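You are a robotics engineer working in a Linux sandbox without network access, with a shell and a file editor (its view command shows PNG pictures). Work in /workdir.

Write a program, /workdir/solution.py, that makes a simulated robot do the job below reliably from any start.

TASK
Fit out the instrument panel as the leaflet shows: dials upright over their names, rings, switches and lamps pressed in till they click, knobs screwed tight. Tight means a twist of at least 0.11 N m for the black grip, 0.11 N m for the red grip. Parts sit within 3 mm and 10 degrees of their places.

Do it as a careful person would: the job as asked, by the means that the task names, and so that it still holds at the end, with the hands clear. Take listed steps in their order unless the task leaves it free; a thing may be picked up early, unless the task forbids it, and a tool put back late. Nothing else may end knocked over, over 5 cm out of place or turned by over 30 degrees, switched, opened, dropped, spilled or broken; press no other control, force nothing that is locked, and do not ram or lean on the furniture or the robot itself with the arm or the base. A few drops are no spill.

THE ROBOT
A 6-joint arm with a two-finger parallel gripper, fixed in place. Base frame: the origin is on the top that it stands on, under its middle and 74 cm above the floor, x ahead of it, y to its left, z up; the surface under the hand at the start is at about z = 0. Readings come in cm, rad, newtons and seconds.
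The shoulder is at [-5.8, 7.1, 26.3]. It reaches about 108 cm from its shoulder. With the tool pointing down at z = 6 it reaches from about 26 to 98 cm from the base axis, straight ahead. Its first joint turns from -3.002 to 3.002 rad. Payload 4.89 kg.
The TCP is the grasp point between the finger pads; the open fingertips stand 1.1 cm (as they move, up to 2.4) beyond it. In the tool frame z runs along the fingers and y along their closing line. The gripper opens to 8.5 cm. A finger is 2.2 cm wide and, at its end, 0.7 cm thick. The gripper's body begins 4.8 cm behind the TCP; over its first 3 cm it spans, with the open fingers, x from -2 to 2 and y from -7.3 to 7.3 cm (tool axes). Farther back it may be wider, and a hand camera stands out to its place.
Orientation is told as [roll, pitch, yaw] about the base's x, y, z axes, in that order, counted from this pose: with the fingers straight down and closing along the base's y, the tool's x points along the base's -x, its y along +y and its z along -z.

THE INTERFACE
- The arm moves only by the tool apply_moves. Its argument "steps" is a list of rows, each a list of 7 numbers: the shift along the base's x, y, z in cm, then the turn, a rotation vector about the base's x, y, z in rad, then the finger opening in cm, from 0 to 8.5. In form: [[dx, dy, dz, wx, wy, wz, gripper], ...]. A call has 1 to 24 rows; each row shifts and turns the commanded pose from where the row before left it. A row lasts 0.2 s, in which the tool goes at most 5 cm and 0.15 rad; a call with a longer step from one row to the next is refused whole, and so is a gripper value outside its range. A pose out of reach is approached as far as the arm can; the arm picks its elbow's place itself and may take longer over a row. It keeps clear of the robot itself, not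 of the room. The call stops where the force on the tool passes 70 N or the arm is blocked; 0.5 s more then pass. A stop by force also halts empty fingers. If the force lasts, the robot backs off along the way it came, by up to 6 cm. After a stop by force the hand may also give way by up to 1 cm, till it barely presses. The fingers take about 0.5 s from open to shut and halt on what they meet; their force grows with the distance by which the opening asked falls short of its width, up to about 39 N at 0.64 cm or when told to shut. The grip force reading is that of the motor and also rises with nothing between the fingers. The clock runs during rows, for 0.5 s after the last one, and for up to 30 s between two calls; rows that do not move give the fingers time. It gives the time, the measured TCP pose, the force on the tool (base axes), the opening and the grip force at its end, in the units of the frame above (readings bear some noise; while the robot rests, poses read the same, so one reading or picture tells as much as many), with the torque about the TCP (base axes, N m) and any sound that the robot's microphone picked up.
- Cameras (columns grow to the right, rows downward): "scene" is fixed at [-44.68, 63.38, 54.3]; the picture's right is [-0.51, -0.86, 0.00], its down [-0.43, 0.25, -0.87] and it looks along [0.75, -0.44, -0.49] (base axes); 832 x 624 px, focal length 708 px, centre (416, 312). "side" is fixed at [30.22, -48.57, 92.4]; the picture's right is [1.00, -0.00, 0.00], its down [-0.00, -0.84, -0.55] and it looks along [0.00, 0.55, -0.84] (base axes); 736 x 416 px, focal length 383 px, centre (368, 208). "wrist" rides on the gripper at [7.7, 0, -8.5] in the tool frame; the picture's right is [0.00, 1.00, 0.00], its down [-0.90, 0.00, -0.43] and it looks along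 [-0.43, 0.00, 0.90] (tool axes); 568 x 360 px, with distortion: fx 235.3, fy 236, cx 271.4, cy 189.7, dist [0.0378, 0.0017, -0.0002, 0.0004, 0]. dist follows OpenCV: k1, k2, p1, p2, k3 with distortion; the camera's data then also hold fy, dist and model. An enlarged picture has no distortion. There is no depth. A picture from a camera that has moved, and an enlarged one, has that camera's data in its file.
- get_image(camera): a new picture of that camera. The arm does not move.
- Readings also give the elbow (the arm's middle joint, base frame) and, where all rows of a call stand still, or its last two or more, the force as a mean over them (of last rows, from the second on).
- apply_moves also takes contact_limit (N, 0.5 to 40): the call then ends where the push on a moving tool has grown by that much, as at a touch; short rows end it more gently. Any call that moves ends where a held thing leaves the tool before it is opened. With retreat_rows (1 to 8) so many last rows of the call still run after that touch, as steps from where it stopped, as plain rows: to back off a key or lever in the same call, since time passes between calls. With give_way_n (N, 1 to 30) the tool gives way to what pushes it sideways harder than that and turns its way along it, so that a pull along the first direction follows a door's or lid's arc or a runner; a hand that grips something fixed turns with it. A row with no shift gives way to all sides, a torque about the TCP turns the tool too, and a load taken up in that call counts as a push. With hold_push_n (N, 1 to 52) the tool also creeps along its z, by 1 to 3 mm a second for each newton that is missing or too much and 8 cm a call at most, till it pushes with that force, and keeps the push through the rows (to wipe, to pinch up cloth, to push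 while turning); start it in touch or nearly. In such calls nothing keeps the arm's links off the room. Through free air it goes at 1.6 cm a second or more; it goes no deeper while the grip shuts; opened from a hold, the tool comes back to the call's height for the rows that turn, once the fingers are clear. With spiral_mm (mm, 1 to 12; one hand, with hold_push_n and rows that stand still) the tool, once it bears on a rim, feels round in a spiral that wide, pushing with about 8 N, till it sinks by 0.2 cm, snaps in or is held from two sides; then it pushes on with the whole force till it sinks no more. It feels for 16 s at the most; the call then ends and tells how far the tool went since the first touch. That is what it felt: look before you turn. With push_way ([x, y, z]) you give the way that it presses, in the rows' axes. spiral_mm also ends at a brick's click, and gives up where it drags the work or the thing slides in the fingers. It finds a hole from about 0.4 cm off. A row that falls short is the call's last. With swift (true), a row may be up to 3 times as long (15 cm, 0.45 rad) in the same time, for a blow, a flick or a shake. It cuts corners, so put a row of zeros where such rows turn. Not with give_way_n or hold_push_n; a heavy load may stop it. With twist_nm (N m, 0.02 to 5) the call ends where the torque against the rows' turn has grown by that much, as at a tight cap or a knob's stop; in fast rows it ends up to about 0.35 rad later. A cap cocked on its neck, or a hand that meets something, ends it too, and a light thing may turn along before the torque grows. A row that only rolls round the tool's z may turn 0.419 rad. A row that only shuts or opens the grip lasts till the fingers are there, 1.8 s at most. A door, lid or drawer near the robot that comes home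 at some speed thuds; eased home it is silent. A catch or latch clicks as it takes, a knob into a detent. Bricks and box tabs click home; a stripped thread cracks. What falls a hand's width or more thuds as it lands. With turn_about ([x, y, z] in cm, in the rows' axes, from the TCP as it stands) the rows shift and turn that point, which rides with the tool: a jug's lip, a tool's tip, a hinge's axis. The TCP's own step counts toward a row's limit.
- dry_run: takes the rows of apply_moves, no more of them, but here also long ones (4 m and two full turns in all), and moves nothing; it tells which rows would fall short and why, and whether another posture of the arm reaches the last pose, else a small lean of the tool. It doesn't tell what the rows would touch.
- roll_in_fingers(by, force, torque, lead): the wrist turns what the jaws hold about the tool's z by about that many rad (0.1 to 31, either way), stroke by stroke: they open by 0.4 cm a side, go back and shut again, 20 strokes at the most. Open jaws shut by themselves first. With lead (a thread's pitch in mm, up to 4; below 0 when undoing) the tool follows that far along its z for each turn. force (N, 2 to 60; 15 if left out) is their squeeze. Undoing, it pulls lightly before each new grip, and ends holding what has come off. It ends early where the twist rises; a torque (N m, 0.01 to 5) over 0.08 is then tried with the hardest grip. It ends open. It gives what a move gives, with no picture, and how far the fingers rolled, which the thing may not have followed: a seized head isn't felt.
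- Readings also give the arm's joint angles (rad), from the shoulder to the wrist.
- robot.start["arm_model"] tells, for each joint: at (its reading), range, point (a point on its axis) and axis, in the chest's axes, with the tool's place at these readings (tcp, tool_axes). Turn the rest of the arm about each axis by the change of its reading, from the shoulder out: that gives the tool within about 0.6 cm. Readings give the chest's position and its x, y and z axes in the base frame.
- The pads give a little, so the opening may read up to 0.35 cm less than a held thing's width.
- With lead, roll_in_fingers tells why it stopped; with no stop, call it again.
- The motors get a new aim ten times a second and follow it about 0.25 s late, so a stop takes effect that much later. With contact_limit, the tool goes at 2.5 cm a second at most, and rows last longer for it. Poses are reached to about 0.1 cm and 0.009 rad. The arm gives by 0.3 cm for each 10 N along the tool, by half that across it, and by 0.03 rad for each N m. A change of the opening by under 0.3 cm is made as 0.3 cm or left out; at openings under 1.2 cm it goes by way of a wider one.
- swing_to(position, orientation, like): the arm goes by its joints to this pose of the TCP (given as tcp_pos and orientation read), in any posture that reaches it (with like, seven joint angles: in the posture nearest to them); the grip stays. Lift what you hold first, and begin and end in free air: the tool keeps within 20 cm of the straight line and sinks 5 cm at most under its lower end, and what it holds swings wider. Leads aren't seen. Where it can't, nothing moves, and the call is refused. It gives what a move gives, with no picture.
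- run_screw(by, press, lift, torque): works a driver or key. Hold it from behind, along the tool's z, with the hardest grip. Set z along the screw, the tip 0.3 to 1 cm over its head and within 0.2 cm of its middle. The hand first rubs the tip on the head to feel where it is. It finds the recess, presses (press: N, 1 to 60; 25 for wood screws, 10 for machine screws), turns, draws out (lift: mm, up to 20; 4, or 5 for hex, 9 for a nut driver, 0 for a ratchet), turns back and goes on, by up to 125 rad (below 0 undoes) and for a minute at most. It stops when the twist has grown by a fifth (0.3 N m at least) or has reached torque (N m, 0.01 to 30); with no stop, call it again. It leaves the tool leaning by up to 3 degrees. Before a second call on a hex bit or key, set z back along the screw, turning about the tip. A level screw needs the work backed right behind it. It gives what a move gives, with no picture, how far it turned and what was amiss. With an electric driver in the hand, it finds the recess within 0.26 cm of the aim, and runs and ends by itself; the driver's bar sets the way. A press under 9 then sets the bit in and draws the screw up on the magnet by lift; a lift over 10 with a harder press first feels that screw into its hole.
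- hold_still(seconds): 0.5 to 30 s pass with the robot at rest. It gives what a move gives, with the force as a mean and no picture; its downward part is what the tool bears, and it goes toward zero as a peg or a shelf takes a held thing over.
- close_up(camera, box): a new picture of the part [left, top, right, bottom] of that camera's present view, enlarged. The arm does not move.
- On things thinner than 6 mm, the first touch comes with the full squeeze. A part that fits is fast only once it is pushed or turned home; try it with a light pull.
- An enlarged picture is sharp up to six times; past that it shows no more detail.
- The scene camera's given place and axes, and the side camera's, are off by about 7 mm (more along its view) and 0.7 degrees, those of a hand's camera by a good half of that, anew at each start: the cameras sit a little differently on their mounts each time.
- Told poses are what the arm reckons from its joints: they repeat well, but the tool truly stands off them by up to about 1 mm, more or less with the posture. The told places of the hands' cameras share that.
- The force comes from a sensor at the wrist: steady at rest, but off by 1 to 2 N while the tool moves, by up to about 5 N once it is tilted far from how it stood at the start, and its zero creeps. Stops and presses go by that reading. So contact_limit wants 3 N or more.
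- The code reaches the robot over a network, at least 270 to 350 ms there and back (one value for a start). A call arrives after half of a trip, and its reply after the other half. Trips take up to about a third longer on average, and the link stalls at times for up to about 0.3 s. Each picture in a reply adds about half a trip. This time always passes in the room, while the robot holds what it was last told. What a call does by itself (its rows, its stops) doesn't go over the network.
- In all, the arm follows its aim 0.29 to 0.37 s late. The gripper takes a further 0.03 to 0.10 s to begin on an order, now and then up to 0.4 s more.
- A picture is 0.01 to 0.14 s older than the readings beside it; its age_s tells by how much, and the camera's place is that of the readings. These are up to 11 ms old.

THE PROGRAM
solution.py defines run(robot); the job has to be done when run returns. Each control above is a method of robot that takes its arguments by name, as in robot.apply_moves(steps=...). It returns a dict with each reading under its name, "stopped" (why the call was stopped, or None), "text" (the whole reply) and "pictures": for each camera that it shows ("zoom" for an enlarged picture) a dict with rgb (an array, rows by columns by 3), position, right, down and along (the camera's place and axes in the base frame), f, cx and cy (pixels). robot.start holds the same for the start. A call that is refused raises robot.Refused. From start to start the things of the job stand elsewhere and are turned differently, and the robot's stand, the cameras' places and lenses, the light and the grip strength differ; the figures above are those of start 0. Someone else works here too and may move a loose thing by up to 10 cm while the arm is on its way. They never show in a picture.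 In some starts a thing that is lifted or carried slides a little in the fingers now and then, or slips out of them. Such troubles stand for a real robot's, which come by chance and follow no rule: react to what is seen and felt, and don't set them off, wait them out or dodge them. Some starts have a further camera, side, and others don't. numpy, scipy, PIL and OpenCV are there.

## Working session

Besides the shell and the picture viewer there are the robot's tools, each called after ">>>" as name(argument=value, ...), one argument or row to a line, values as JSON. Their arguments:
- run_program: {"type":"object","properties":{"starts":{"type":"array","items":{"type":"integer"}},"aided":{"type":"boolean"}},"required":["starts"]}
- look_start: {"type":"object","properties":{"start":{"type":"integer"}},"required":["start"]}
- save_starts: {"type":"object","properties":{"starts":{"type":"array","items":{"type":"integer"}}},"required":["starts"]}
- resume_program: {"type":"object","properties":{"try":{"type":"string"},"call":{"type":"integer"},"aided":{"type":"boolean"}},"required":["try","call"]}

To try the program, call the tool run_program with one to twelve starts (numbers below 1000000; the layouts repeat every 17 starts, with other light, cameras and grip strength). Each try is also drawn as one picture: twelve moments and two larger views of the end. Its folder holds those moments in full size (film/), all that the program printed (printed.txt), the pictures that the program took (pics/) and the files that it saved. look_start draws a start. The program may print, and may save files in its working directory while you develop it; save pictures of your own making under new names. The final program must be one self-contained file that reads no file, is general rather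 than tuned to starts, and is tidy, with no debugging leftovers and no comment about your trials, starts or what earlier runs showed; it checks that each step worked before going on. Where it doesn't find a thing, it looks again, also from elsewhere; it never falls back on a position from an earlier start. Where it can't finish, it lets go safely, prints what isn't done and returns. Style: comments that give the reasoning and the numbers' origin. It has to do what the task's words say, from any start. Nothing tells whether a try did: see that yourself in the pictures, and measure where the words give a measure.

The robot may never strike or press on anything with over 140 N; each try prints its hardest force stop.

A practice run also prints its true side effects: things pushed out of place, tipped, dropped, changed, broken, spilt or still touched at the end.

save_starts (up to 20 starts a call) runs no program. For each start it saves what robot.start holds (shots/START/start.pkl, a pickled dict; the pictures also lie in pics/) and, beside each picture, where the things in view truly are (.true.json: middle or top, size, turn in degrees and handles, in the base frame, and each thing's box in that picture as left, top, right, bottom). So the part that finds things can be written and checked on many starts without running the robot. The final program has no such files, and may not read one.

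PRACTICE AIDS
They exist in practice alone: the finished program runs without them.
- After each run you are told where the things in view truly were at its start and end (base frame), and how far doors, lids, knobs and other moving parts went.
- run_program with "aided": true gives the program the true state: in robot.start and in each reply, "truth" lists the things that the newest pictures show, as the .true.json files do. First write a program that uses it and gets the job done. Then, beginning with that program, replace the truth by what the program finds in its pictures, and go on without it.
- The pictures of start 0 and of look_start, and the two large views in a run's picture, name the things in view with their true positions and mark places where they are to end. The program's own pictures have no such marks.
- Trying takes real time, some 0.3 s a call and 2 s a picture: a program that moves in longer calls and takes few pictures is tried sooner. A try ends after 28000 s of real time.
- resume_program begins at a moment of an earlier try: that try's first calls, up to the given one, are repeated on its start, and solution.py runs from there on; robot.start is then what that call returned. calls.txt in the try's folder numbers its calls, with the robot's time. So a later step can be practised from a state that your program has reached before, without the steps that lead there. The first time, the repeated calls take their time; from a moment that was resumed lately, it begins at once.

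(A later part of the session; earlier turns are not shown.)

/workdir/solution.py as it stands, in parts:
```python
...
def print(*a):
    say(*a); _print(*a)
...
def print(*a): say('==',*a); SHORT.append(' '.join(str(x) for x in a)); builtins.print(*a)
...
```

```bash
cd /workdir && cp bak/solution_065.py solution.py; python3 - <<'E'
for d in ('065','066'):
    L=[l.split() for l in open(f'runs/{d}_start13215/calls.txt')]
    t=0;out=[]
    for l in L:
        n=int(l[0]);dt=float(l[1])-t;t=float(l[1])
        c={'apply_moves':'m','dry_run':'d','close_up':'C','get_image':'I','swing_to':'S','roll_in_fingers':'R'}[l[3]]
        if c=='I': out.append(f'\n[{n}@{t:.0f}]')
        out.append(c+(f'{dt:.1f}' if c in 'mSR' else ''))
    print(d,' '.join(out));print()
E
grep "^[a-z]" runs/066_start13215/short.txt | head -30
```

```text
065 m1.4 d m2.9 
[4@6] I C d m1.9 C d m2.9 C d m2.7 C d m5.7 m1.5 C d m2.7 C d m5.7 m2.0 S2.3 S2.3 S2.2 d m3.5 C d m2.9 C d m5.7 m2.1 C d m5.8 m2.2 S2.4 S2.3 S2.3 d m2.9 
[46@87] I d m5.8 m1.1 
[50@96] I d m5.7 m1.2 
[54@106] I d m5.7 m3.4 
[58@118] I d d m5.7 m1.7 
[63@127] I C m1.9 m1.2 m3.3 m1.4 m1.4 m1.7 m1.9 m1.7 d d m2.4 m1.4 m1.3 m1.3 m5.7 m2.2 m2.2 m1.3 C d m2.6 S2.2 S2.3 S2.3 d d m5.7 m3.9 
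[93@183] I C m1.9 m1.5 m3.3 m1.3 m1.3 m1.4 m1.7 m1.9 m1.7 d d m5.7 m4.6 m1.3 m1.3 m1.3 m5.7 m2.4 m1.7 m1.3 C d d m2.3 
[119@230] I C m1.9 m1.4 m3.3 m1.3 m1.7 m1.9 m1.8 d d m2.8 m1.3 m5.7 m2.5 m1.7 m1.2 C d d m3.9 
[140@266] I C m1.9 m1.3 m3.3 m1.3 m1.3 m1.4 m1.7 m1.9 m1.7 d d m4.0 m1.3 m1.4 m5.7 m2.5 m1.7 m1.3 C d m2.9 C d d m3.3 
[167@311] I C m1.9 m1.3 m3.4 m1.3 m1.3 m1.7 m1.9 m1.8 d d m3.5 m1.4 m1.3 m1.3 m5.8 m2.1 m1.7 m1.3 C d d m2.3 
[191@350] I C m1.7 m1.3 m5.0 m1.3 m1.3 m1.3 m1.7 m1.7 m1.9 d d m2.2 
[205@373] I C m2.0 m1.3 m5.0 m1.3 m1.3 m1.3 m1.7 m2.0 m1.9 d d m3.3 m1.3 m1.3 m5.4 m1.7 m1.3 C d d m1.7 m1.4 m1.3 m1.3 m3.1 m2.8 m1.0 m1.3 d d m2.7 
[238@426] I C m1.9 m1.3 m4.9 m1.3 m1.3 m1.3 m1.8 m1.8 m1.8 d d m2.9 m1.4 m1.3 m1.3 m5.4 m1.7 m1.4 C d d m1.5 m1.4 m1.2 m1.4 m3.0 m2.1 m1.1 m1.3 d d m3.4 
[272@480] I C d d m1.6 
[277@484] I C m2.0 m1.2 m5.0 m1.3 m1.4 m1.4 m1.7 m1.9 m1.7 d d m3.7 m1.4 m1.3 m1.4 m5.6 m1.7 m1.3 C d d m1.5 m1.3 m1.3 m1.3 m3.1 m2.1 m1.0 m1.3 d m1.7 S2.3 S2.4 S2.2 d d m3.4 
[316@548] I C m2.0 m1.4 m4.9 m1.2 m1.8 m1.9 m1.7 d d m4.5 m1.3 m1.3 m1.3 m5.5 m1.7 m1.3 C d m4.5 C d m3.5 C d m5.7 m1.2 C d d m1.3 m1.3 m1.3 m1.3 m2.8 m2.1 m1.1 m1.3 d d m3.9 
[358@619] I C m1.9 m5.7 m5.7 m1.3 m1.3 m1.3 m1.7 m1.3 m1.9 d d m2.1 m1.2 m1.4 m1.3 m5.6 m1.7 m1.4 C d d m2.3 m1.3 m1.3 m1.4 m3.2 m2.8 m1.0 m1.3 d m2.2 S2.2 S2.3 S2.3 d d m4.3 
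[397@688] I C m1.7 m1.4 m3.6 m1.3 m1.4 m1.4 m1.7 m1.9 m1.7 d d m3.2 m1.3 m1.3 m5.8 m1.7 m1.3 d d m3.9 m1.3 m1.3 m1.3 m3.0 m2.1 m1.3 d d m3.7 
[428@740] I C m1.6 m1.3 m3.6 m1.3 m1.7 m2.0 m1.6 d d m2.9 m1.4 m5.8 m1.9 m1.4 d d m3.9 m1.4 m1.3 m3.0 m2.1 m1.3 d d m3.8 
[455@787] I C m2.1 m1.3 m3.5 m1.4 m1.3 m1.3 m1.8 m1.9 m1.7 d d m3.4 m1.3 m5.6 m1.7 m1.4 d d m3.8 m1.3 m1.3 m1.4 m3.0 m2.2 m1.3 d d m3.1 
[485@838] I C m2.5 m1.3 m3.0 m1.4 m2.1 m1.9 m1.8 d d m3.5 m1.3 m1.4 m1.3 m5.6 m1.5 m1.4 d d m2.1 m1.3 m1.3 m1.4 m3.0 m2.1 m1.3 d d m2.8 
[515@888] I C m1.7 m1.3 m3.2 m1.5 m1.7 m2.0 m1.7 d d m2.6 m1.3 m1.3 m1.3 m5.6 m1.7 m1.3 d d m1.5 m1.3 m3.0 m2.2 m1.3 d d m3.5 
[543@933] I C m2.0 m1.1 m5.1 m1.3 m1.3 m1.7 m2.0 m1.7 d d m4.5 m1.4 m4.2 R64.4 R59.7 R23.3 m1.6 m1.3 d d m2.4 
[566@1114] I C m2.1 m1.2 m5.1 m1.3 m1.3 m1.4 m1.7 m1.9 m1.7 d d m3.5 m1.4 m4.4 R61.6 R60.4 R33.3 m1.6 m1.3 d d m2.5 
[590@1305] I C m1.7 m1.3 m3.1 m1.3 m1.3 m1.4 m1.7 m1.9 m1.7 d d m2.9 m1.3 m1.3 m1.4 m6.0 m1.7 m1.4 C d m3.7

066 m1.4 d m2.9 
[4@6] I C d m1.9 C d m2.9 C d m2.7 C d m5.7 m1.5 C d m2.7 C d m5.7 m2.0 S2.3 S2.3 S2.2 d m3.5 C d m2.9 C d m5.9 m2.1 C d m5.8 m2.3 S2.3 S2.3 S2.3 d m2.9 
[46@86] I d m5.7 m1.2 
[50@96] I d m5.7 m1.1 
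[54@105] I d m5.7 m3.4 
[58@116] I d d m5.8 m1.5 
[63@126] I C m1.9 m1.3 m3.3 m1.2 m1.4 m1.3 m1.8 m1.9 m1.7 d d m2.4 m1.2 m1.4 m1.3 m5.7 m2.2 m1.7 m1.3 C d m2.6 S2.3 S2.3 S2.2 d d m5.7 m4.0 
[94@183] I C m1.9 m1.3 m3.3 m1.3 m1.4 m1.9 m1.9 m1.7 d d m5.7 m4.5 m1.3 m1.4 m1.3 m5.7 m2.2 m1.8 m1.3 C d d m2.3 
[119@229] I C m1.9 m1.3 m3.4 m1.3 m1.3 m1.4 m1.7 m1.9 m1.7 d d m2.7 m1.5 m1.3 m1.3 m5.8 m2.1 m1.7 m1.2 C d d m3.8 
[144@270] I C m1.9 m1.3 m3.3 m1.3 m1.3 m1.7 m2.0 m1.7 d d m3.9 m1.3 m1.3 m1.3 m5.7 m2.0 m1.8 m1.3 C d m2.6 C d d m3.4 
[171@314] I C m1.9 m1.3 m3.3 m1.4 m1.3 m1.3 m1.8 m1.7 m1.9 d d m2.7 
[185@335] I C d d m1.7 
[190@340] I C m1.9 m1.4 m3.3 m1.4 m1.3 m1.3 m1.7 m1.9 m1.7 d d m3.1 m1.3 m1.5 m1.4 m5.8 m2.5 m1.7 m1.3 C d d m2.0 
[215@381] I C m2.0 m1.3 m5.0 m1.4 m1.3 m1.3 m2.3 m1.9 m1.7 d d m2.9 m1.3 m1.3 m5.6 m1.7 m1.4 C d d m1.6 m1.3 m1.3 m1.4 m2.9 m2.2 m1.0 m1.3 d d m4.4 
[248@435] I C m1.8 m1.3 m5.0 m1.3 m1.3 m1.4 m1.7 m1.9 m1.7 d d m3.5 m1.3 m5.4 m1.8 m1.3 C d d m1.6 m1.3 m1.3 m1.3 m3.0 m2.1 m1.9 d d m3.1 
[279@486] I C m1.9 m1.4 m4.9 m1.4 m1.4 m1.7 m1.9 m1.7 d d m3.0 m1.3 m1.3 m1.3 m5.4 m1.8 m1.3 C d d m1.5 m1.3 m1.4 m1.3 m3.1 m2.1 m2.1 m1.1 m1.3 d m1.6 S2.2 S2.3 S2.3 d d m5.0 
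[318@551] I C m1.9 m1.4 m4.9 m1.3 m1.4 m1.3 m1.7 m1.9 m1.7 d d m4.5 m1.4 m5.6 m1.7 m1.4 C d m2.5 C d m3.5 C d m5.8 m1.1 C d d m1.3 m1.4 m1.2 m1.3 m3.0 m2.6 m1.1 m1.4 d d m3.9 
[360@621] I C m2.0 m5.7 m5.7 m1.4 m1.7 m1.3 m2.0 d d m2.1 m1.4 m1.3 m1.3 m5.6 m1.8 m1.3 C d d m2.3 m1.4 m3.1 m2.2 m1.1 m1.3 d m2.1 S2.3 S2.3 S2.3 d d m4.1 
[395@684] I C m1.8 m1.4 m3.5 m1.5 m1.7 m1.9 m1.8 d d m2.8 m1.3 m1.3 m1.3 m5.8 m1.7 m1.3 d d m4.0 m1.3 m3.1 m2.1 m1.4 d d m3.9 
[423@732] I C m1.6 m1.3 m3.6 m1.3 m1.4 m1.3 m1.7 m1.9 m1.7 d d m3.3 m1.3 m5.6 m1.9 m1.3 d d m4.0 m1.3 m1.4 m1.3 m3.0 m2.1 m1.4 d d m3.7 
[453@784] I C m1.8 m1.2 m3.5 m1.4 m1.3 m1.3 m1.7 m1.9 m1.7 d d m3.3 m1.3 m1.4 m1.3 m5.6 m1.8 m1.3 d d m4.0 m1.3 m1.4 m1.3 m3.0 m2.1 m1.3 d d m3.2 
[485@837] I C m2.5 m1.3 m3.1 m1.3 m1.4 m1.3 m2.2 m1.9 m1.7 d d m3.5 m1.4 m1.3 m1.4 m5.3 m1.8 m1.3 d d m1.6 m1.3 m1.3 m1.3 m2.9 m2.2 m1.3 d d m2.7 
[517@888] I C m1.6 m1.3 m3.1 m1.3 m1.7 m1.9 m1.7 d d m2.5 m1.3 m1.3 m1.3 m5.4 m1.7 m1.3 d d m2.2 m1.3 m1.3 m1.3 m3.2 m2.1 m1.3 d d m3.3 
[547@936] I C m1.9 m1.2 m5.1 m1.3 m1.3 m1.4 m1.7 m1.9 m1.8 d d m4.1 m1.3 m1.4 m1.3 m3.6 m2.5 R61.7 R59.8 R39.7 m1.5 m1.3 d d m2.3 
[574@1137] I C m1.7 m1.1 m5.1 m1.3 m1.8 m1.8 m1.8 d d m3.5 m1.4 m1.3 m1.3 m4.4 R63.2 R60.2 R23.7 m1.7 m1.3 d d m2.4 
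[598@1319] I C m1.7 m1.3 m3.1 m1.3 m1.9 m2.0 m1.7 d d m2.9 m1.3 m1.3 m1.3 m6.1 m1.7 m1.3 C d m3.6 C

leaflet (array([ 8.2, 18.7]), -0.06)
panel [33.51  0.04] 270.16 [-0.33 -0.37 -0.78] [ 2.6  6.  -3.1  0.8 -1.5 -1.6 -0.4]
fuel gauge 116.1 1 #58
speed gauge 161.4 1 #84
horizon gauge 224.4 -1 #115
altitude gauge 264.4 -1 #140
engine gauge 308.6 -1 #167
bezel ring 376.3 -1 #211
bezel ring 429.1 -1 #244
bezel ring 481.5 -1 #275
bezel ring 536.0 -1 #309
bezel ring 614.6 1 #356
toggle 669.5 1 #386
toggle 727.6 -1 #419
toggle 779.0 -1 #449
red lens 832.5 -1 #481
green lens 884.5 -1 #513
black knob 931.2 -1 #543
red knob 1133.0 -1 #570
starter key 1315.2 -1 #594
```

```bash
cd /workdir && cat > solution.py <<'E'
def run(robot):
    print(robot.start["text"])
E
sed -n 245,322p src/60_fitter.py
```

```text
                                         if np.linalg.norm(new.xy - near) < 2), part))
            self.bench.forget(part)
            if seen.score < 0.92 * SURE[seen.kind]:
                continue
            self.bench.parts.append(seen)
            aimed = grasp_pose(seen, way.pose.heading + (seen.angle - part.angle) * (seen.kind in ("toggle", "key")),
                               way.pose.lean)
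            skin = hand_points(way.gap) @ aimed.R.T + aimed.p
            # A leaning hand is close to things, so its way bears less of a shift.
            if (seen.name == name and np.linalg.norm(seen.xy - part.xy) < (0.25 if aimed.lean else 0.6)
                    and clearance(skin, self.bench.obstacles(but=seen)) > 0):
                if self.grip(seen, aimed, way):
                    return
        raise Trouble("it could not be gripped")

    def recover(self, seat):
        """Finds the lost part and picks it up, unless it has landed where the usual search sees it."""
        for _ in range(2):
            part = self.bench.find_fallen(*self.lost)
            if part is None or (part.tilt < 0.2 and abs(part.z) < 0.4):
                self.lost = None
                self.bench.look()
                return
            self.lost = part.name, part.xy
            way = self.go_to_pick([part], seat)
            if way is None and abs(part.R[2, 2]) < 0.35:    # fingers 2.2 cm wide have 0.6 cm to spare either side
                way = self.go_to_pick([Endwise(part, aside) for aside in (0.0, 0.6, -0.6)], seat)
            if way is not None and self.grip(way.part, way.pose, way):
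                return
        raise Trouble("it has fallen where it cannot be gripped")

    def back_out(self, path):
        """Leaves along a path, or straight for its end if that is barred."""
        if not self.arm.go(*path) and not self.arm.go(path[-1]):
            raise Trouble("the hand cannot back out")

    def grip(self, part, pose, way):
        """Grips a part at a pose close to the way's, and lifts it.  False if it isn't there."""
        arm, how = self.arm, HANDLING[part.kind]
        path = [Pose(step.p + pose.p - way.pose.p, pose.heading, pose.lean) for step in way.back]
        arm.go(path[1], gap=way.gap, rest=2)
        # Down to the height of the tallest loose part at speed, then feeling for anything in the way.
        if pose.lean or part.z or part.fallen:
            down = arm.go(path[0], pose, step=FEEL, contact_limit=7)
        else:
            down = arm.go(pose.at(pose.p[2] + 5.1 - how.tips), rest=0) and arm.go(pose, step=FEEL, contact_limit=7)
        if down:
            arm.settle(pose)
            # The full force; shut any further, empty fingers would reach lower.  A part that leans on
            # something cannot give way to a fast finger.
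            arm.jaws(max(part.width - 1.0, 0.0), gently=part.fallen or part.z > 0)
        if not down or not self.holds(part):
            arm.jaws(way.gap)
            self.back_out(path)
            return False
        self.bench.forget(part)
        self.held, self.astray, self.lost = part, None, None
        # A part in a rack or seat pulls the hand to its middle, and is drawn out from there so as not to rub.
        pull = (arm.p - pose.p) @ pose.R[:, 1] * pose.R[:, 1]
        self.taken = way._replace(pose=Pose(arm.p - pull, pose.heading, pose.lean), back=path)
        self.mover.load = (part.body - pose.p) @ pose.R
        drawn = pose.shifted(pull + [0, 0, min(2.0, path[0].p[2] - pose.p[2])])
        arm.go(pose.shifted(pull), drawn, step=0.6, rest=0)
        self.back_out([step.shifted(pull) for step in path])
        if not self.holds(part):
            raise Trouble("it was lost in lifting")
        return True

    def let_go(self, gap):
        self.arm.jaws(gap)
        self.held, self.mover.load = None, np.zeros((0, 3))

    # --- Putting down --------------------------------------------------------------------------

    def rise(self, z):
        """Straight up.  Fingers that pressed on something may be told that they have lost it."""
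        for _ in range(3):
            if self.arm.go(self.arm.pose.at(z)):
```

>>> resume_program(
  try="065_start13215",
  call=232,
)

```text
start 13215: the program ran to its end; ended at 420 s after 0 calls; force stops 1, the hardest at 105 N; side effects: ip bezel1 is still touched; picture: runs/067_start13215/film.png
truly, at the start (base frame, cm): fuel gauge middle [43.3, 19.5, 1.7], turned -54.0 degrees; speed gauge middle [20.5, 19.5, 1.7], turned -141.0 degrees; horizon gauge middle [35.3, 26.7, 1.7], turned -88.0 degrees; altitude gauge middle [12.0, 36.1, 1.7], turned -64.0 degrees; engine gauge middle [24.7, 28.1, 1.7], turned -92.0 degrees; starter key middle [43.5, -32.0, 2.6], turned -90.0 degrees; bezel ring middle [16.8, -12.3, 0.8], turned -92.0 degrees; bezel ring middle [19.5, -22.3, 0.8], turned -56.0 degrees; bezel ring middle [12.6, -34.1, 0.8], turned -93.0 degrees; bezel ring middle [43.9, -17.3, 0.8], turned -99.0 degrees; bezel ring middle [35.1, -34.8, 0.8], turned -53.0 degrees; toggle middle [43.5, 36.5, 2.6], turned -90.0 degrees; toggle middle [43.5, 32.0, 2.6], turned -90.0 degrees; toggle middle [43.5, 27.5, 2.6], turned -90.0 degrees; red lens middle [43.5, -36.5, 2.4], turned -90.0 degrees; green lens middle [43.5, -27.5, 2.4], turned -90.0 degrees
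truly, at the end (base frame, cm): fuel gauge middle [33.7, 13.7, 3.5], turned -90.0 degrees; speed gauge middle [39.5, 7.8, 3.5], turned -90.0 degrees; horizon gauge middle [40.7, 0.1, 3.5], turned -90.0 degrees; altitude gauge middle [39.5, -7.8, 3.5], turned -89.0 degrees; engine gauge middle [33.8, -13.7, 3.5], turned -90.0 degrees; starter key middle [43.5, -32.0, 2.6], turned -90.0 degrees; bezel ring middle [16.8, -12.3, 0.8], turned -92.0 degrees; bezel ring middle [33.7, 13.7, 4.8], turned -41.0 degrees; bezel ring middle [12.6, -34.1, 0.8], turned -93.0 degrees; bezel ring middle [43.9, -17.3, 0.8], turned -99.0 degrees; bezel ring middle [30.0, -29.4, 0.8], turned -60.0 degrees; toggle middle [43.5, 36.5, 2.6], turned -90.0 degrees; toggle middle [43.5, 32.0, 2.6], turned -90.0 degrees; toggle middle [43.5, 27.5, 2.6], turned -90.0 degrees; red lens middle [43.5, -36.5, 2.4], turned -90.0 degrees; green lens middle [43.5, -27.5, 2.4], turned -90.0 degrees
time_s: 419.4
tcp_pos: [33.71, 13.78, 7.79]
orientation: [0.0, -0.002, 0.524]
contact_force: [-0.1, 0.6, 20.3]
mean force: [0.48, 0.5, 19.61]
ft_torque: [-0.07, -0.07, 0.02]
finger_gap: 3.96
gripper_force: 6.0
joint angles: [0.012, 0.414, 0.0, 2.169, -0.559, -1.569, 2.63]
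elbow: [22.99, 0.9, 65.21]
joints allow a turn about the tool's z of: [0.349, -5.585]
chest position: [-0.01, -0.01, 26.3]
chest axes: [[1.0, 0.0, 0.0002], [0.0, 1.0, 0.0001], [-0.0002, -0.0001, 1.0]]
heard: snap
stops so far: 1, the hardest at 105 N
```

>>> resume_program(
  try="065_start13215",
  call=199,
)

```text
start 13215: the program ran to its end; ended at 365 s after 0 calls; force stops 1, the hardest at 105 N; side effects: none; picture: runs/068_start13215/film.png
truly, at the start (base frame, cm): fuel gauge middle [43.3, 19.5, 1.7], turned -54.0 degrees; speed gauge middle [20.5, 19.5, 1.7], turned -141.0 degrees; horizon gauge middle [35.3, 26.7, 1.7], turned -88.0 degrees; altitude gauge middle [12.0, 36.1, 1.7], turned -64.0 degrees; engine gauge middle [24.7, 28.1, 1.7], turned -92.0 degrees; starter key middle [43.5, -32.0, 2.6], turned -90.0 degrees; bezel ring middle [16.8, -12.3, 0.8], turned -92.0 degrees; bezel ring middle [19.5, -22.3, 0.8], turned -56.0 degrees; bezel ring middle [12.6, -34.1, 0.8], turned -93.0 degrees; bezel ring middle [43.9, -17.3, 0.8], turned -99.0 degrees; bezel ring middle [35.1, -34.8, 0.8], turned -53.0 degrees; toggle middle [43.5, 36.5, 2.6], turned -90.0 degrees; toggle middle [43.5, 32.0, 2.6], turned -90.0 degrees; toggle middle [43.5, 27.5, 2.6], turned -90.0 degrees; red lens middle [43.5, -36.5, 2.4], turned -90.0 degrees; green lens middle [43.5, -27.5, 2.4], turned -90.0 degrees
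truly, at the end (base frame, cm): fuel gauge middle [33.8, 13.8, 3.5], turned -90.0 degrees; speed gauge middle [39.5, 7.8, 3.5], turned -90.0 degrees; horizon gauge middle [40.7, 0.1, 3.5], turned -90.0 degrees; altitude gauge middle [39.5, -7.8, 3.5], turned -89.0 degrees; engine gauge middle [33.8, -13.7, 3.5], turned -90.0 degrees; starter key middle [43.5, -32.0, 2.6], turned -90.0 degrees; bezel ring middle [16.8, -12.3, 0.8], turned -92.0 degrees; bezel ring middle [19.5, -22.3, 0.8], turned -56.0 degrees; bezel ring middle [12.6, -34.1, 0.8], turned -93.0 degrees; bezel ring middle [43.9, -17.3, 0.8], turned -99.0 degrees; bezel ring middle [30.0, -29.4, 0.8], turned -60.0 degrees; toggle middle [43.5, 36.5, 2.6], turned -90.0 degrees; toggle middle [43.5, 32.0, 2.6], turned -90.0 degrees; toggle middle [43.5, 27.5, 2.6], turned -90.0 degrees; red lens middle [43.5, -36.5, 2.4], turned -90.0 degrees; green lens middle [43.5, -27.5, 2.4], turned -90.0 degrees
time_s: 364.8
tcp_pos: [35.16, -34.77, 2.26]
orientation: [0.0, 0.002, 0.522]
contact_force: [-0.4, -0.2, 0.0]
mean force: [-0.35, -0.04, -0.03]
ft_torque: [0.01, -0.05, 0.02]
finger_gap: 4.51
gripper_force: 0.0
joint angles: [-1.171, 0.756, 0.0, 1.719, -0.668, -1.573, 1.449]
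elbow: [17.99, -26.6, 57.31]
joints allow a turn about the tool's z of: [1.571, -4.363]
chest position: [-0.01, -0.01, 26.3]
chest axes: [[1.0, 0.0, 0.0], [0.0, 1.0, 0.0], [0.0, 0.0, 1.0]]
stops so far: 1, the hardest at 105 N
```

>>> resume_program(
  try="065_start13215",
  call=81,
)

```text
start 13215: the program ran to its end; ended at 160 s after 0 calls; force stops 1, the hardest at 105 N; side effects: none; picture: runs/069_start13215/film.png
truly, at the start (base frame, cm): fuel gauge middle [43.3, 19.5, 1.7], turned -54.0 degrees; speed gauge middle [20.5, 19.5, 1.7], turned -141.0 degrees; horizon gauge middle [35.3, 26.7, 1.7], turned -88.0 degrees; altitude gauge middle [12.0, 36.1, 1.7], turned -64.0 degrees; engine gauge middle [24.7, 28.1, 1.7], turned -92.0 degrees; starter key middle [43.5, -32.0, 2.6], turned -90.0 degrees; bezel ring middle [16.8, -12.3, 0.8], turned -92.0 degrees; bezel ring middle [19.5, -22.3, 0.8], turned -56.0 degrees; bezel ring middle [12.6, -34.1, 0.8], turned -93.0 degrees; bezel ring middle [43.9, -17.3, 0.8], turned -99.0 degrees; bezel ring middle [35.1, -34.8, 0.8], turned -53.0 degrees; toggle middle [43.5, 36.5, 2.6], turned -90.0 degrees; toggle middle [43.5, 32.0, 2.6], turned -90.0 degrees; toggle middle [43.5, 27.5, 2.6], turned -90.0 degrees; red lens middle [43.5, -36.5, 2.4], turned -90.0 degrees; green lens middle [43.5, -27.5, 2.4], turned -90.0 degrees
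truly, at the end (base frame, cm): fuel gauge middle [33.8, 13.8, 3.5], turned -90.0 degrees; speed gauge middle [20.5, 19.5, 1.7], turned -141.0 degrees; horizon gauge middle [35.3, 26.7, 1.7], turned -88.0 degrees; altitude gauge middle [12.0, 36.1, 1.7], turned -64.0 degrees; engine gauge middle [24.7, 28.1, 1.7], turned -92.0 degrees; starter key middle [43.5, -32.0, 2.6], turned -90.0 degrees; bezel ring middle [16.8, -12.3, 0.8], turned -92.0 degrees; bezel ring middle [19.5, -22.3, 0.8], turned -56.0 degrees; bezel ring middle [12.6, -34.1, 0.8], turned -93.0 degrees; bezel ring middle [43.9, -17.3, 0.8], turned -99.0 degrees; bezel ring middle [35.1, -34.8, 0.8], turned -53.0 degrees; toggle middle [43.5, 36.5, 2.6], turned -90.0 degrees; toggle middle [43.5, 32.0, 2.6], turned -90.0 degrees; toggle middle [43.5, 27.5, 2.6], turned -90.0 degrees; red lens middle [43.5, -36.5, 2.4], turned -90.0 degrees; green lens middle [43.5, -27.5, 2.4], turned -90.0 degrees
time_s: 160.3
tcp_pos: [33.74, 13.77, 6.15]
orientation: [-0.002, 0.0, 0.431]
contact_force: [-0.5, 0.3, 0.1]
mean force: [-0.52, 0.3, 0.19]
ft_torque: [-0.05, -0.09, 0.01]
finger_gap: 5.71
gripper_force: 0.0
joint angles: [0.014, 0.176, 0.0, 2.695, 2.873, 1.571, -0.417]
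elbow: [13.49, 0.8, 68.11]
joints allow a turn about the tool's z of: [3.491, -2.618]
chest position: [-0.01, -0.01, 26.3]
chest axes: [[1.0, 0.0, 0.0], [0.0, 1.0, 0.0], [0.0, 0.0, 1.0]]
stops so far: 1, the hardest at 105 N
```

>>> resume_program(
  try="065_start13215",
  call=80,
)

```text
start 13215: the program ran to its end; ended at 159 s after 0 calls; force stops 1, the hardest at 105 N; side effects: ip fuel is still touched; picture: runs/070_start13215/film.png
truly, at the start (base frame, cm): fuel gauge middle [43.3, 19.5, 1.7], turned -54.0 degrees; speed gauge middle [20.5, 19.5, 1.7], turned -141.0 degrees; horizon gauge middle [35.3, 26.7, 1.7], turned -88.0 degrees; altitude gauge middle [12.0, 36.1, 1.7], turned -64.0 degrees; engine gauge middle [24.7, 28.1, 1.7], turned -92.0 degrees; starter key middle [43.5, -32.0, 2.6], turned -90.0 degrees; bezel ring middle [16.8, -12.3, 0.8], turned -92.0 degrees; bezel ring middle [19.5, -22.3, 0.8], turned -56.0 degrees; bezel ring middle [12.6, -34.1, 0.8], turned -93.0 degrees; bezel ring middle [43.9, -17.3, 0.8], turned -99.0 degrees; bezel ring middle [35.1, -34.8, 0.8], turned -53.0 degrees; toggle middle [43.5, 36.5, 2.6], turned -90.0 degrees; toggle middle [43.5, 32.0, 2.6], turned -90.0 degrees; toggle middle [43.5, 27.5, 2.6], turned -90.0 degrees; red lens middle [43.5, -36.5, 2.4], turned -90.0 degrees; green lens middle [43.5, -27.5, 2.4], turned -90.0 degrees
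truly, at the end (base frame, cm): fuel gauge middle [33.7, 13.8, 3.5], turned -89.0 degrees; speed gauge middle [20.5, 19.5, 1.7], turned -141.0 degrees; horizon gauge middle [35.3, 26.7, 1.7], turned -88.0 degrees; altitude gauge middle [12.0, 36.1, 1.7], turned -64.0 degrees; engine gauge middle [24.7, 28.1, 1.7], turned -92.0 degrees; starter key middle [43.5, -32.0, 2.6], turned -90.0 degrees; bezel ring middle [16.8, -12.3, 0.8], turned -92.0 degrees; bezel ring middle [19.5, -22.3, 0.8], turned -56.0 degrees; bezel ring middle [12.6, -34.1, 0.8], turned -93.0 degrees; bezel ring middle [43.9, -17.3, 0.8], turned -99.0 degrees; bezel ring middle [35.1, -34.8, 0.8], turned -53.0 degrees; toggle middle [43.5, 36.5, 2.6], turned -90.0 degrees; toggle middle [43.5, 32.0, 2.6], turned -90.0 degrees; toggle middle [43.5, 27.5, 2.6], turned -90.0 degrees; red lens middle [43.5, -36.5, 2.4], turned -90.0 degrees; green lens middle [43.5, -27.5, 2.4], turned -90.0 degrees
time_s: 158.1
tcp_pos: [33.73, 13.77, 6.21]
orientation: [0.002, -0.002, 0.433]
contact_force: [0.6, -0.2, 0.3]
ft_torque: [0.03, 0.04, 0.02]
finger_gap: 4.75
gripper_force: 33.7
joint angles: [0.01, 0.175, 0.0, 2.695, 2.869, 1.569, -0.422]
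elbow: [13.29, 0.79, 68.2]
joints allow a turn about the tool's z of: [3.491, -2.618]
chest position: [-0.01, -0.01, 26.3]
chest axes: [[1.0, 0.0, 0.0], [0.0, 1.0, 0.0], [0.0, 0.0, 1.0]]
stops so far: 1, the hardest at 105 N
stopped in row 7: the force on the tool passed its limit at 105 N (the readings are from after the stop); the commanded pose is now the measured one
```

>>> resume_program(
  try="065_start13215",
  call=70,
)

```text
start 13215: the program ran to its end; ended at 140 s after 0 calls; force stops 0; side effects: ip fuel is still touched; picture: runs/071_start13215/film.png
truly, at the start (base frame, cm): fuel gauge middle [43.3, 19.5, 1.7], turned -54.0 degrees; speed gauge middle [20.5, 19.5, 1.7], turned -141.0 degrees; horizon gauge middle [35.3, 26.7, 1.7], turned -88.0 degrees; altitude gauge middle [12.0, 36.1, 1.7], turned -64.0 degrees; engine gauge middle [24.7, 28.1, 1.7], turned -92.0 degrees; starter key middle [43.5, -32.0, 2.6], turned -90.0 degrees; bezel ring middle [16.8, -12.3, 0.8], turned -92.0 degrees; bezel ring middle [19.5, -22.3, 0.8], turned -56.0 degrees; bezel ring middle [12.6, -34.1, 0.8], turned -93.0 degrees; bezel ring middle [43.9, -17.3, 0.8], turned -99.0 degrees; bezel ring middle [35.1, -34.8, 0.8], turned -53.0 degrees; toggle middle [43.5, 36.5, 2.6], turned -90.0 degrees; toggle middle [43.5, 32.0, 2.6], turned -90.0 degrees; toggle middle [43.5, 27.5, 2.6], turned -90.0 degrees; red lens middle [43.5, -36.5, 2.4], turned -90.0 degrees; green lens middle [43.5, -27.5, 2.4], turned -90.0 degrees
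truly, at the end (base frame, cm): fuel gauge middle [43.3, 19.5, 1.7], turned -54.0 degrees; speed gauge middle [20.5, 19.5, 1.7], turned -141.0 degrees; horizon gauge middle [35.3, 26.7, 1.7], turned -88.0 degrees; altitude gauge middle [12.0, 36.1, 1.7], turned -64.0 degrees; engine gauge middle [24.7, 28.1, 1.7], turned -92.0 degrees; starter key middle [43.5, -32.0, 2.6], turned -90.0 degrees; bezel ring middle [16.8, -12.3, 0.8], turned -92.0 degrees; bezel ring middle [19.5, -22.3, 0.8], turned -56.0 degrees; bezel ring middle [12.6, -34.1, 0.8], turned -93.0 degrees; bezel ring middle [43.9, -17.3, 0.8], turned -99.0 degrees; bezel ring middle [35.1, -34.8, 0.8], turned -53.0 degrees; toggle middle [43.5, 36.5, 2.6], turned -90.0 degrees; toggle middle [43.5, 32.0, 2.6], turned -90.0 degrees; toggle middle [43.5, 27.5, 2.6], turned -90.0 degrees; red lens middle [43.5, -36.5, 2.4], turned -90.0 degrees; green lens middle [43.5, -27.5, 2.4], turned -90.0 degrees
time_s: 139.6
tcp_pos: [43.23, 19.53, 4.32]
orientation: [0.002, 0.002, 1.051]
contact_force: [0.5, 0.1, 1.0]
mean force: [0.53, 0.04, 1.0]
ft_torque: [0.0, 0.05, 0.03]
finger_gap: 4.75
gripper_force: 33.4
joint angles: [0.159, 0.401, 0.0, 2.395, 2.794, 1.571, -0.892]
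elbow: [22.29, 3.3, 65.41]
joints allow a turn about the tool's z of: [3.84, -2.094]
chest position: [-0.01, -0.01, 26.3]
chest axes: [[1.0, 0.0, 0.0], [0.0, 1.0, 0.0], [0.0, 0.0, 1.0]]
```

```bash
cd /workdir && grep -H "passed its limit" runs/0[3-6]*/trace.txt | cut -c1-150 | tail -50; ls runs/0[3-6]*/trace.txt | wc -l; cat dev/mkresume.py; cat dev/devlog.py | head -80
```

```text
runs/052_start11032/trace.txt:    >> stopped in row 5: the force on the tool passed its limit at 119 N (the readings are from after the stop); the com
runs/052_start11032/trace.txt:    >> stopped in row 5: the force on the tool passed its limit at 106 N (the readings are from after the stop); the com
runs/055_start12019/trace.txt:    >> stopped in row 11: the force on the tool passed its limit at 85 N (the readings are from after the stop); the com
runs/055_start12019/trace.txt:    >> stopped in row 4: the force on the tool passed its limit at 103 N (the readings are from after the stop); the com
runs/055_start12019/trace.txt:    >> stopped in row 8: the force on the tool passed its limit at 72 N (the readings are from after the stop); the comm
runs/055_start12019/trace.txt:    >> stopped in row 7: the force on the tool passed its limit at 73 N (the readings are from after the stop); the comm
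runs/055_start12019/trace.txt:    >> stopped in row 18: the force on the tool passed its limit at 71 N (the readings are from after the stop); the com
runs/055_start12019/trace.txt:    >> stopped in row 4: the force on the tool passed its limit at 77 N (the readings are from after the stop); the comm
runs/055_start12019/trace.txt:    >> stopped in row 6: the force on the tool passed its limit at 70 N (the readings are from after the stop); the comm
runs/055_start12019/trace.txt:    >> stopped in row 6: the force on the tool passed its limit at 70 N (the readings are from after the stop); the comm
runs/055_start12019/trace.txt:    >> stopped in row 3: the force on the tool passed its limit at 70 N (the readings are from after the stop); the comm
runs/055_start12019/trace.txt:    >> stopped in row 4: the force on the tool passed its limit at 70 N (the readings are from after the stop); the comm
runs/055_start12019/trace.txt:    >> stopped in row 7: the force on the tool passed its limit at 74 N (the readings are from after the stop); the comm
runs/055_start12019/trace.txt:    >> stopped in row 5: the force on the tool passed its limit at 108 N (the readings are from after the stop); the com
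runs/055_start12019/trace.txt:    >> stopped in row 5: the force on the tool passed its limit at 70 N (the readings are from after the stop); the comm
runs/055_start12019/trace.txt:    >> stopped in row 4: the force on the tool passed its limit at 70 N (the readings are from after the stop); the comm
runs/055_start12019/trace.txt:    >> stopped in row 2: the force on the tool passed its limit at 70 N (the readings are from after the stop); the comm
runs/055_start12020/trace.txt:    >> stopped in row 6: the force on the tool passed its limit at 70 N (the readings are from after the stop); the comm
runs/055_start12020/trace.txt:    >> stopped in row 4: the force on the tool passed its limit at 70 N (the readings are from after the stop); the comm
runs/055_start12020/trace.txt:    >> stopped in row 4: the force on the tool passed its limit at 70 N (the readings are from after the stop); the comm
runs/055_start12020/trace.txt:    >> stopped in row 4: the force on the tool passed its limit at 70 N (the readings are from after the stop); the comm
runs/055_start12020/trace.txt:    >> stopped in row 4: the force on the tool passed its limit at 70 N (the readings are from after the stop); the comm
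runs/055_start12027/trace.txt:    >> stopped in row 7: the force on the tool passed its limit at 583 N (the readings are from after the stop); the com
runs/055_start12027/trace.txt:    >> stopped in row 7: the force on the tool passed its limit at 117 N (the readings are from after the stop); the com
runs/055_start12027/trace.txt:    >> stopped in row 17: the force on the tool passed its limit at 70 N (the readings are from after the stop); the com
runs/055_start12030/trace.txt:    >> stopped in row 2: the force on the tool passed its limit at 70 N (the readings are from after the stop); the comm
runs/055_start12034/trace.txt:    >> stopped in row 8: the force on the tool passed its limit at 90 N (the readings are from after the stop); the comm
runs/055_start12034/trace.txt:    >> stopped in row 4: the force on the tool passed its limit at 70 N (the readings are from after the stop); the comm
runs/055_start12034/trace.txt:    >> stopped in row 4: the force on the tool passed its limit at 77 N (the readings are from after the stop); the comm
runs/055_start12034/trace.txt:    >> stopped in row 4: the force on the tool passed its limit at 106 N (the readings are from after the stop); the com
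runs/055_start12034/trace.txt:    >> stopped in row 6: the force on the tool passed its limit at 70 N (the readings are from after the stop); the comm
runs/055_start12034/trace.txt:    >> stopped in row 4: the force on the tool passed its limit at 110 N (the readings are from after the stop); the com
runs/055_start12034/trace.txt:    >> stopped in row 5: the force on the tool passed its limit at 78 N (the readings are from after the stop); the comm
runs/055_start12034/trace.txt:    >> stopped in row 18: the force on the tool passed its limit at 78 N (the readings are from after the stop); the com
runs/055_start12034/trace.txt:    >> stopped in row 6: the force on the tool passed its limit at 70 N (the readings are from after the stop); the comm
runs/055_start12034/trace.txt:    >> stopped in row 4: the force on the tool passed its limit at 83 N (the readings are from after the stop); the comm
runs/055_start12034/trace.txt:    >> stopped in row 6: the force on the tool passed its limit at 70 N (the readings are from after the stop); the comm
runs/055_start12034/trace.txt:    >> stopped in row 3: the force on the tool passed its limit at 70 N (the readings are from after the stop); the comm
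runs/055_start12034/trace.txt:    >> stopped in row 5: the force on the tool passed its limit at 70 N (the readings are from after the stop); the comm
runs/055_start12034/trace.txt:    >> stopped in row 4: the force on the tool passed its limit at 70 N (the readings are from after the stop); the comm
runs/057_start12035/trace.txt:    >> stopped in row 14: the force on the tool passed its limit at 77 N (the readings are from after the stop); the com
runs/057_start12035/trace.txt:    >> stopped in row 17: the force on the tool passed its limit at 85 N (the readings are from after the stop); the com
runs/057_start12035/trace.txt:    >> stopped in row 17: the force on the tool passed its limit at 70 N (the readings are from after the stop); the com
runs/057_start12036/trace.txt:    >> stopped in row 22: the force on the tool passed its limit at 70 N (the readings are from after the stop); the com
runs/057_start12036/trace.txt:    >> stopped in row 23: the force on the tool passed its limit at 70 N (the readings are from after the stop); the com
runs/057_start12044/trace.txt:    >> stopped in row 2: the force on the tool passed its limit at 70 N (the readings are from after the stop); the comm
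runs/057_start12044/trace.txt:    >> stopped in row 21: the force on the tool passed its limit at 70 N (the readings are from after the stop); the com
runs/057_start12051/trace.txt:    >> stopped in row 4: the force on the tool passed its limit at 70 N (the readings are from after the stop); the comm
runs/057_start12051/trace.txt:    >> stopped in row 17: the force on the tool passed its limit at 70 N (the readings are from after the stop); the com
runs/060_start13012/trace.txt:    >> stopped in row 1: the force on the tool passed its limit at 70 N (the readings are from after the stop); the comm
137
"""Practice build that takes up a logged try right after a ring was let go: mkresume.py RUNDIR PIC STEP"""
import sys,pickle,glob,numpy as np
d,pic,step=sys.argv[1],int(sys.argv[2]),int(sys.argv[3])
L=pickle.load(open(d+'/log.pkl','rb')); X=pickle.load(open(d+'/extra.pkl','rb'))
src=''.join(open(f).read() for f in sorted(glob.glob('/workdir/src/*.py')))+open('/workdir/dev/devlog.py').read()
src+='''
def run(robot):
    say(sorted(robot.start), sorted(robot.start.get("pictures",{})))
    if "wrist" not in robot.start.get("pictures",{}):
        robot.start["pictures"]=robot.get_image(camera="wrist")["pictures"]
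    f=Fitter(robot); b=f.bench
    f.arm.correct(np.array(%r)); b.white=np.array(%r); b.set_panel(Panel(%r,%r)); b.plan_survey()
    b.left=list(STEPS[%d:10])
    b.fitted=[Part(n,b.panel.to_base(xy),b.panel.angle,1.0,HANDLING[n.split()[-1]].rise) for n,xy in STEPS[:%d]]
    name,xy=b.left[0]; seat=b.panel.to_base(xy)
    f.astray=Part(name,seat,b.panel.angle,0.4,4.0)
    try:
        try: f.check_dial(seat); f.press(f.astray); b.left.pop(0)
        except Trouble: pass
        f.work()
    except Trouble as t: print("Stopped",t)
    finally: f.withdraw(); print("left",b.wanted)
'''%(L[pic]['errors'].tolist(),np.array(X['white']).tolist(),X['panel'][0].tolist(),float(X['panel'][1]),step,step)
src+=open('/workdir/dev/run.py').read()
open('/workdir/solution.py','w').write(src)


import pickle, sys, time
LOG=[]; OUT=[]
_print=print
def say(*a):
    OUT.append(' '.join(str(x) for x in a))
def print(*a):
    say(*a); _print(*a)
_call=Arm.call
def call(self,name,**k):
    r=_call(self,name,**k)
    o={a:b for a,b in k.items() if a not in ('steps','position','orientation','like')}
    f=sys._getframe(1); st=[]
    while f and len(st)<2:
        if f.f_code.co_name not in ('rows','go','call','<genexpr>','<lambda>'): st.append(f.f_code.co_name)
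        f=f.f_back
    say('#%d'%CALLS[0],name[:5],'/'.join(st),'t',r['time_s'],'p',self.p.round(2).tolist(),'o',r['orientation'],'F',r.get('mean force',r['contact_force']),'T',r['ft_torque'],'gap',r['finger_gap'],r['gripper_force'],o or '')
    std=('time_s','tcp_pos','orientation','contact_force','ft_torque','finger_gap','gripper_force','joint','elbow','chest','mean force','stops so far')
    for l in r['text'].split('\n'):
        if not l.startswith(std): say('    >>',l.replace("; the commanded pose now lies on the row's line, as far along as the tool got",''))
    return r
Arm.call=call
CALLS=[0]
_look=Arm.look
def look(self,around=None,tag=None):
    truth={}
    for n in ('get_image','close_up'):
        pass
    v=_look(self,around)
    tag=tag or sys._getframe(1).f_code.co_name
    LOG.append(dict(pic=list(LAST[0]['pictures'].values())[0],err=None,c=v.c,R=v.R,q=v.joints,errors=self.errors.copy(),tool_p=v.tool_p,tool_R=v.tool_R,gap=v.gap,truth=LAST[0].get('truth'),tag=tag,t=LAST[0].get('time_s')))
    say('   [pic %d %s]'%(len(LOG)-1,tag))
    return v
Arm.look=look
LAST=[{}]; EXTRA={}
class Spy:
    def __init__(s,r): s._r=r; s.start=r.start; s.Refused=r.Refused
    def __getattr__(s,n):
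        f=getattr(s._r,n)
        def g(**k):
            CALLS[0]+=1; r=f(**k); LAST[0]=r; return r
        return g
def save():
    pickle.dump(LOG,open('log.pkl','wb')); pickle.dump(EXTRA,open('extra.pkl','wb')); open('trace.txt','w').write('\n'.join(OUT)+'\n')
def scene_zoom(arm,P,half,tag='',cam='scene'):
    v=View(arm.robot.start['pictures'][cam]); uv=v.project(P); h=half*v.f[0]/np.linalg.norm(P-v.c)
    b=np.clip([uv[0]-h*1.33,uv[1]-h,uv[0]+h*1.33,uv[1]+h],0,[*v.size,*v.size])
    try: r=arm.robot.close_up(camera=cam,box=[int(x) for x in b])
    except arm.robot.Refused as e: say('no zoom',e); return
    LOG.append(dict(pic=r['pictures']['zoom'],tag='scene '+tag,tool_p=arm.p,tool_R=arm.R,err=None,truth=r.get('truth')))
    say('   [pic %d scene %s]'%(len(LOG)-1,tag))
```

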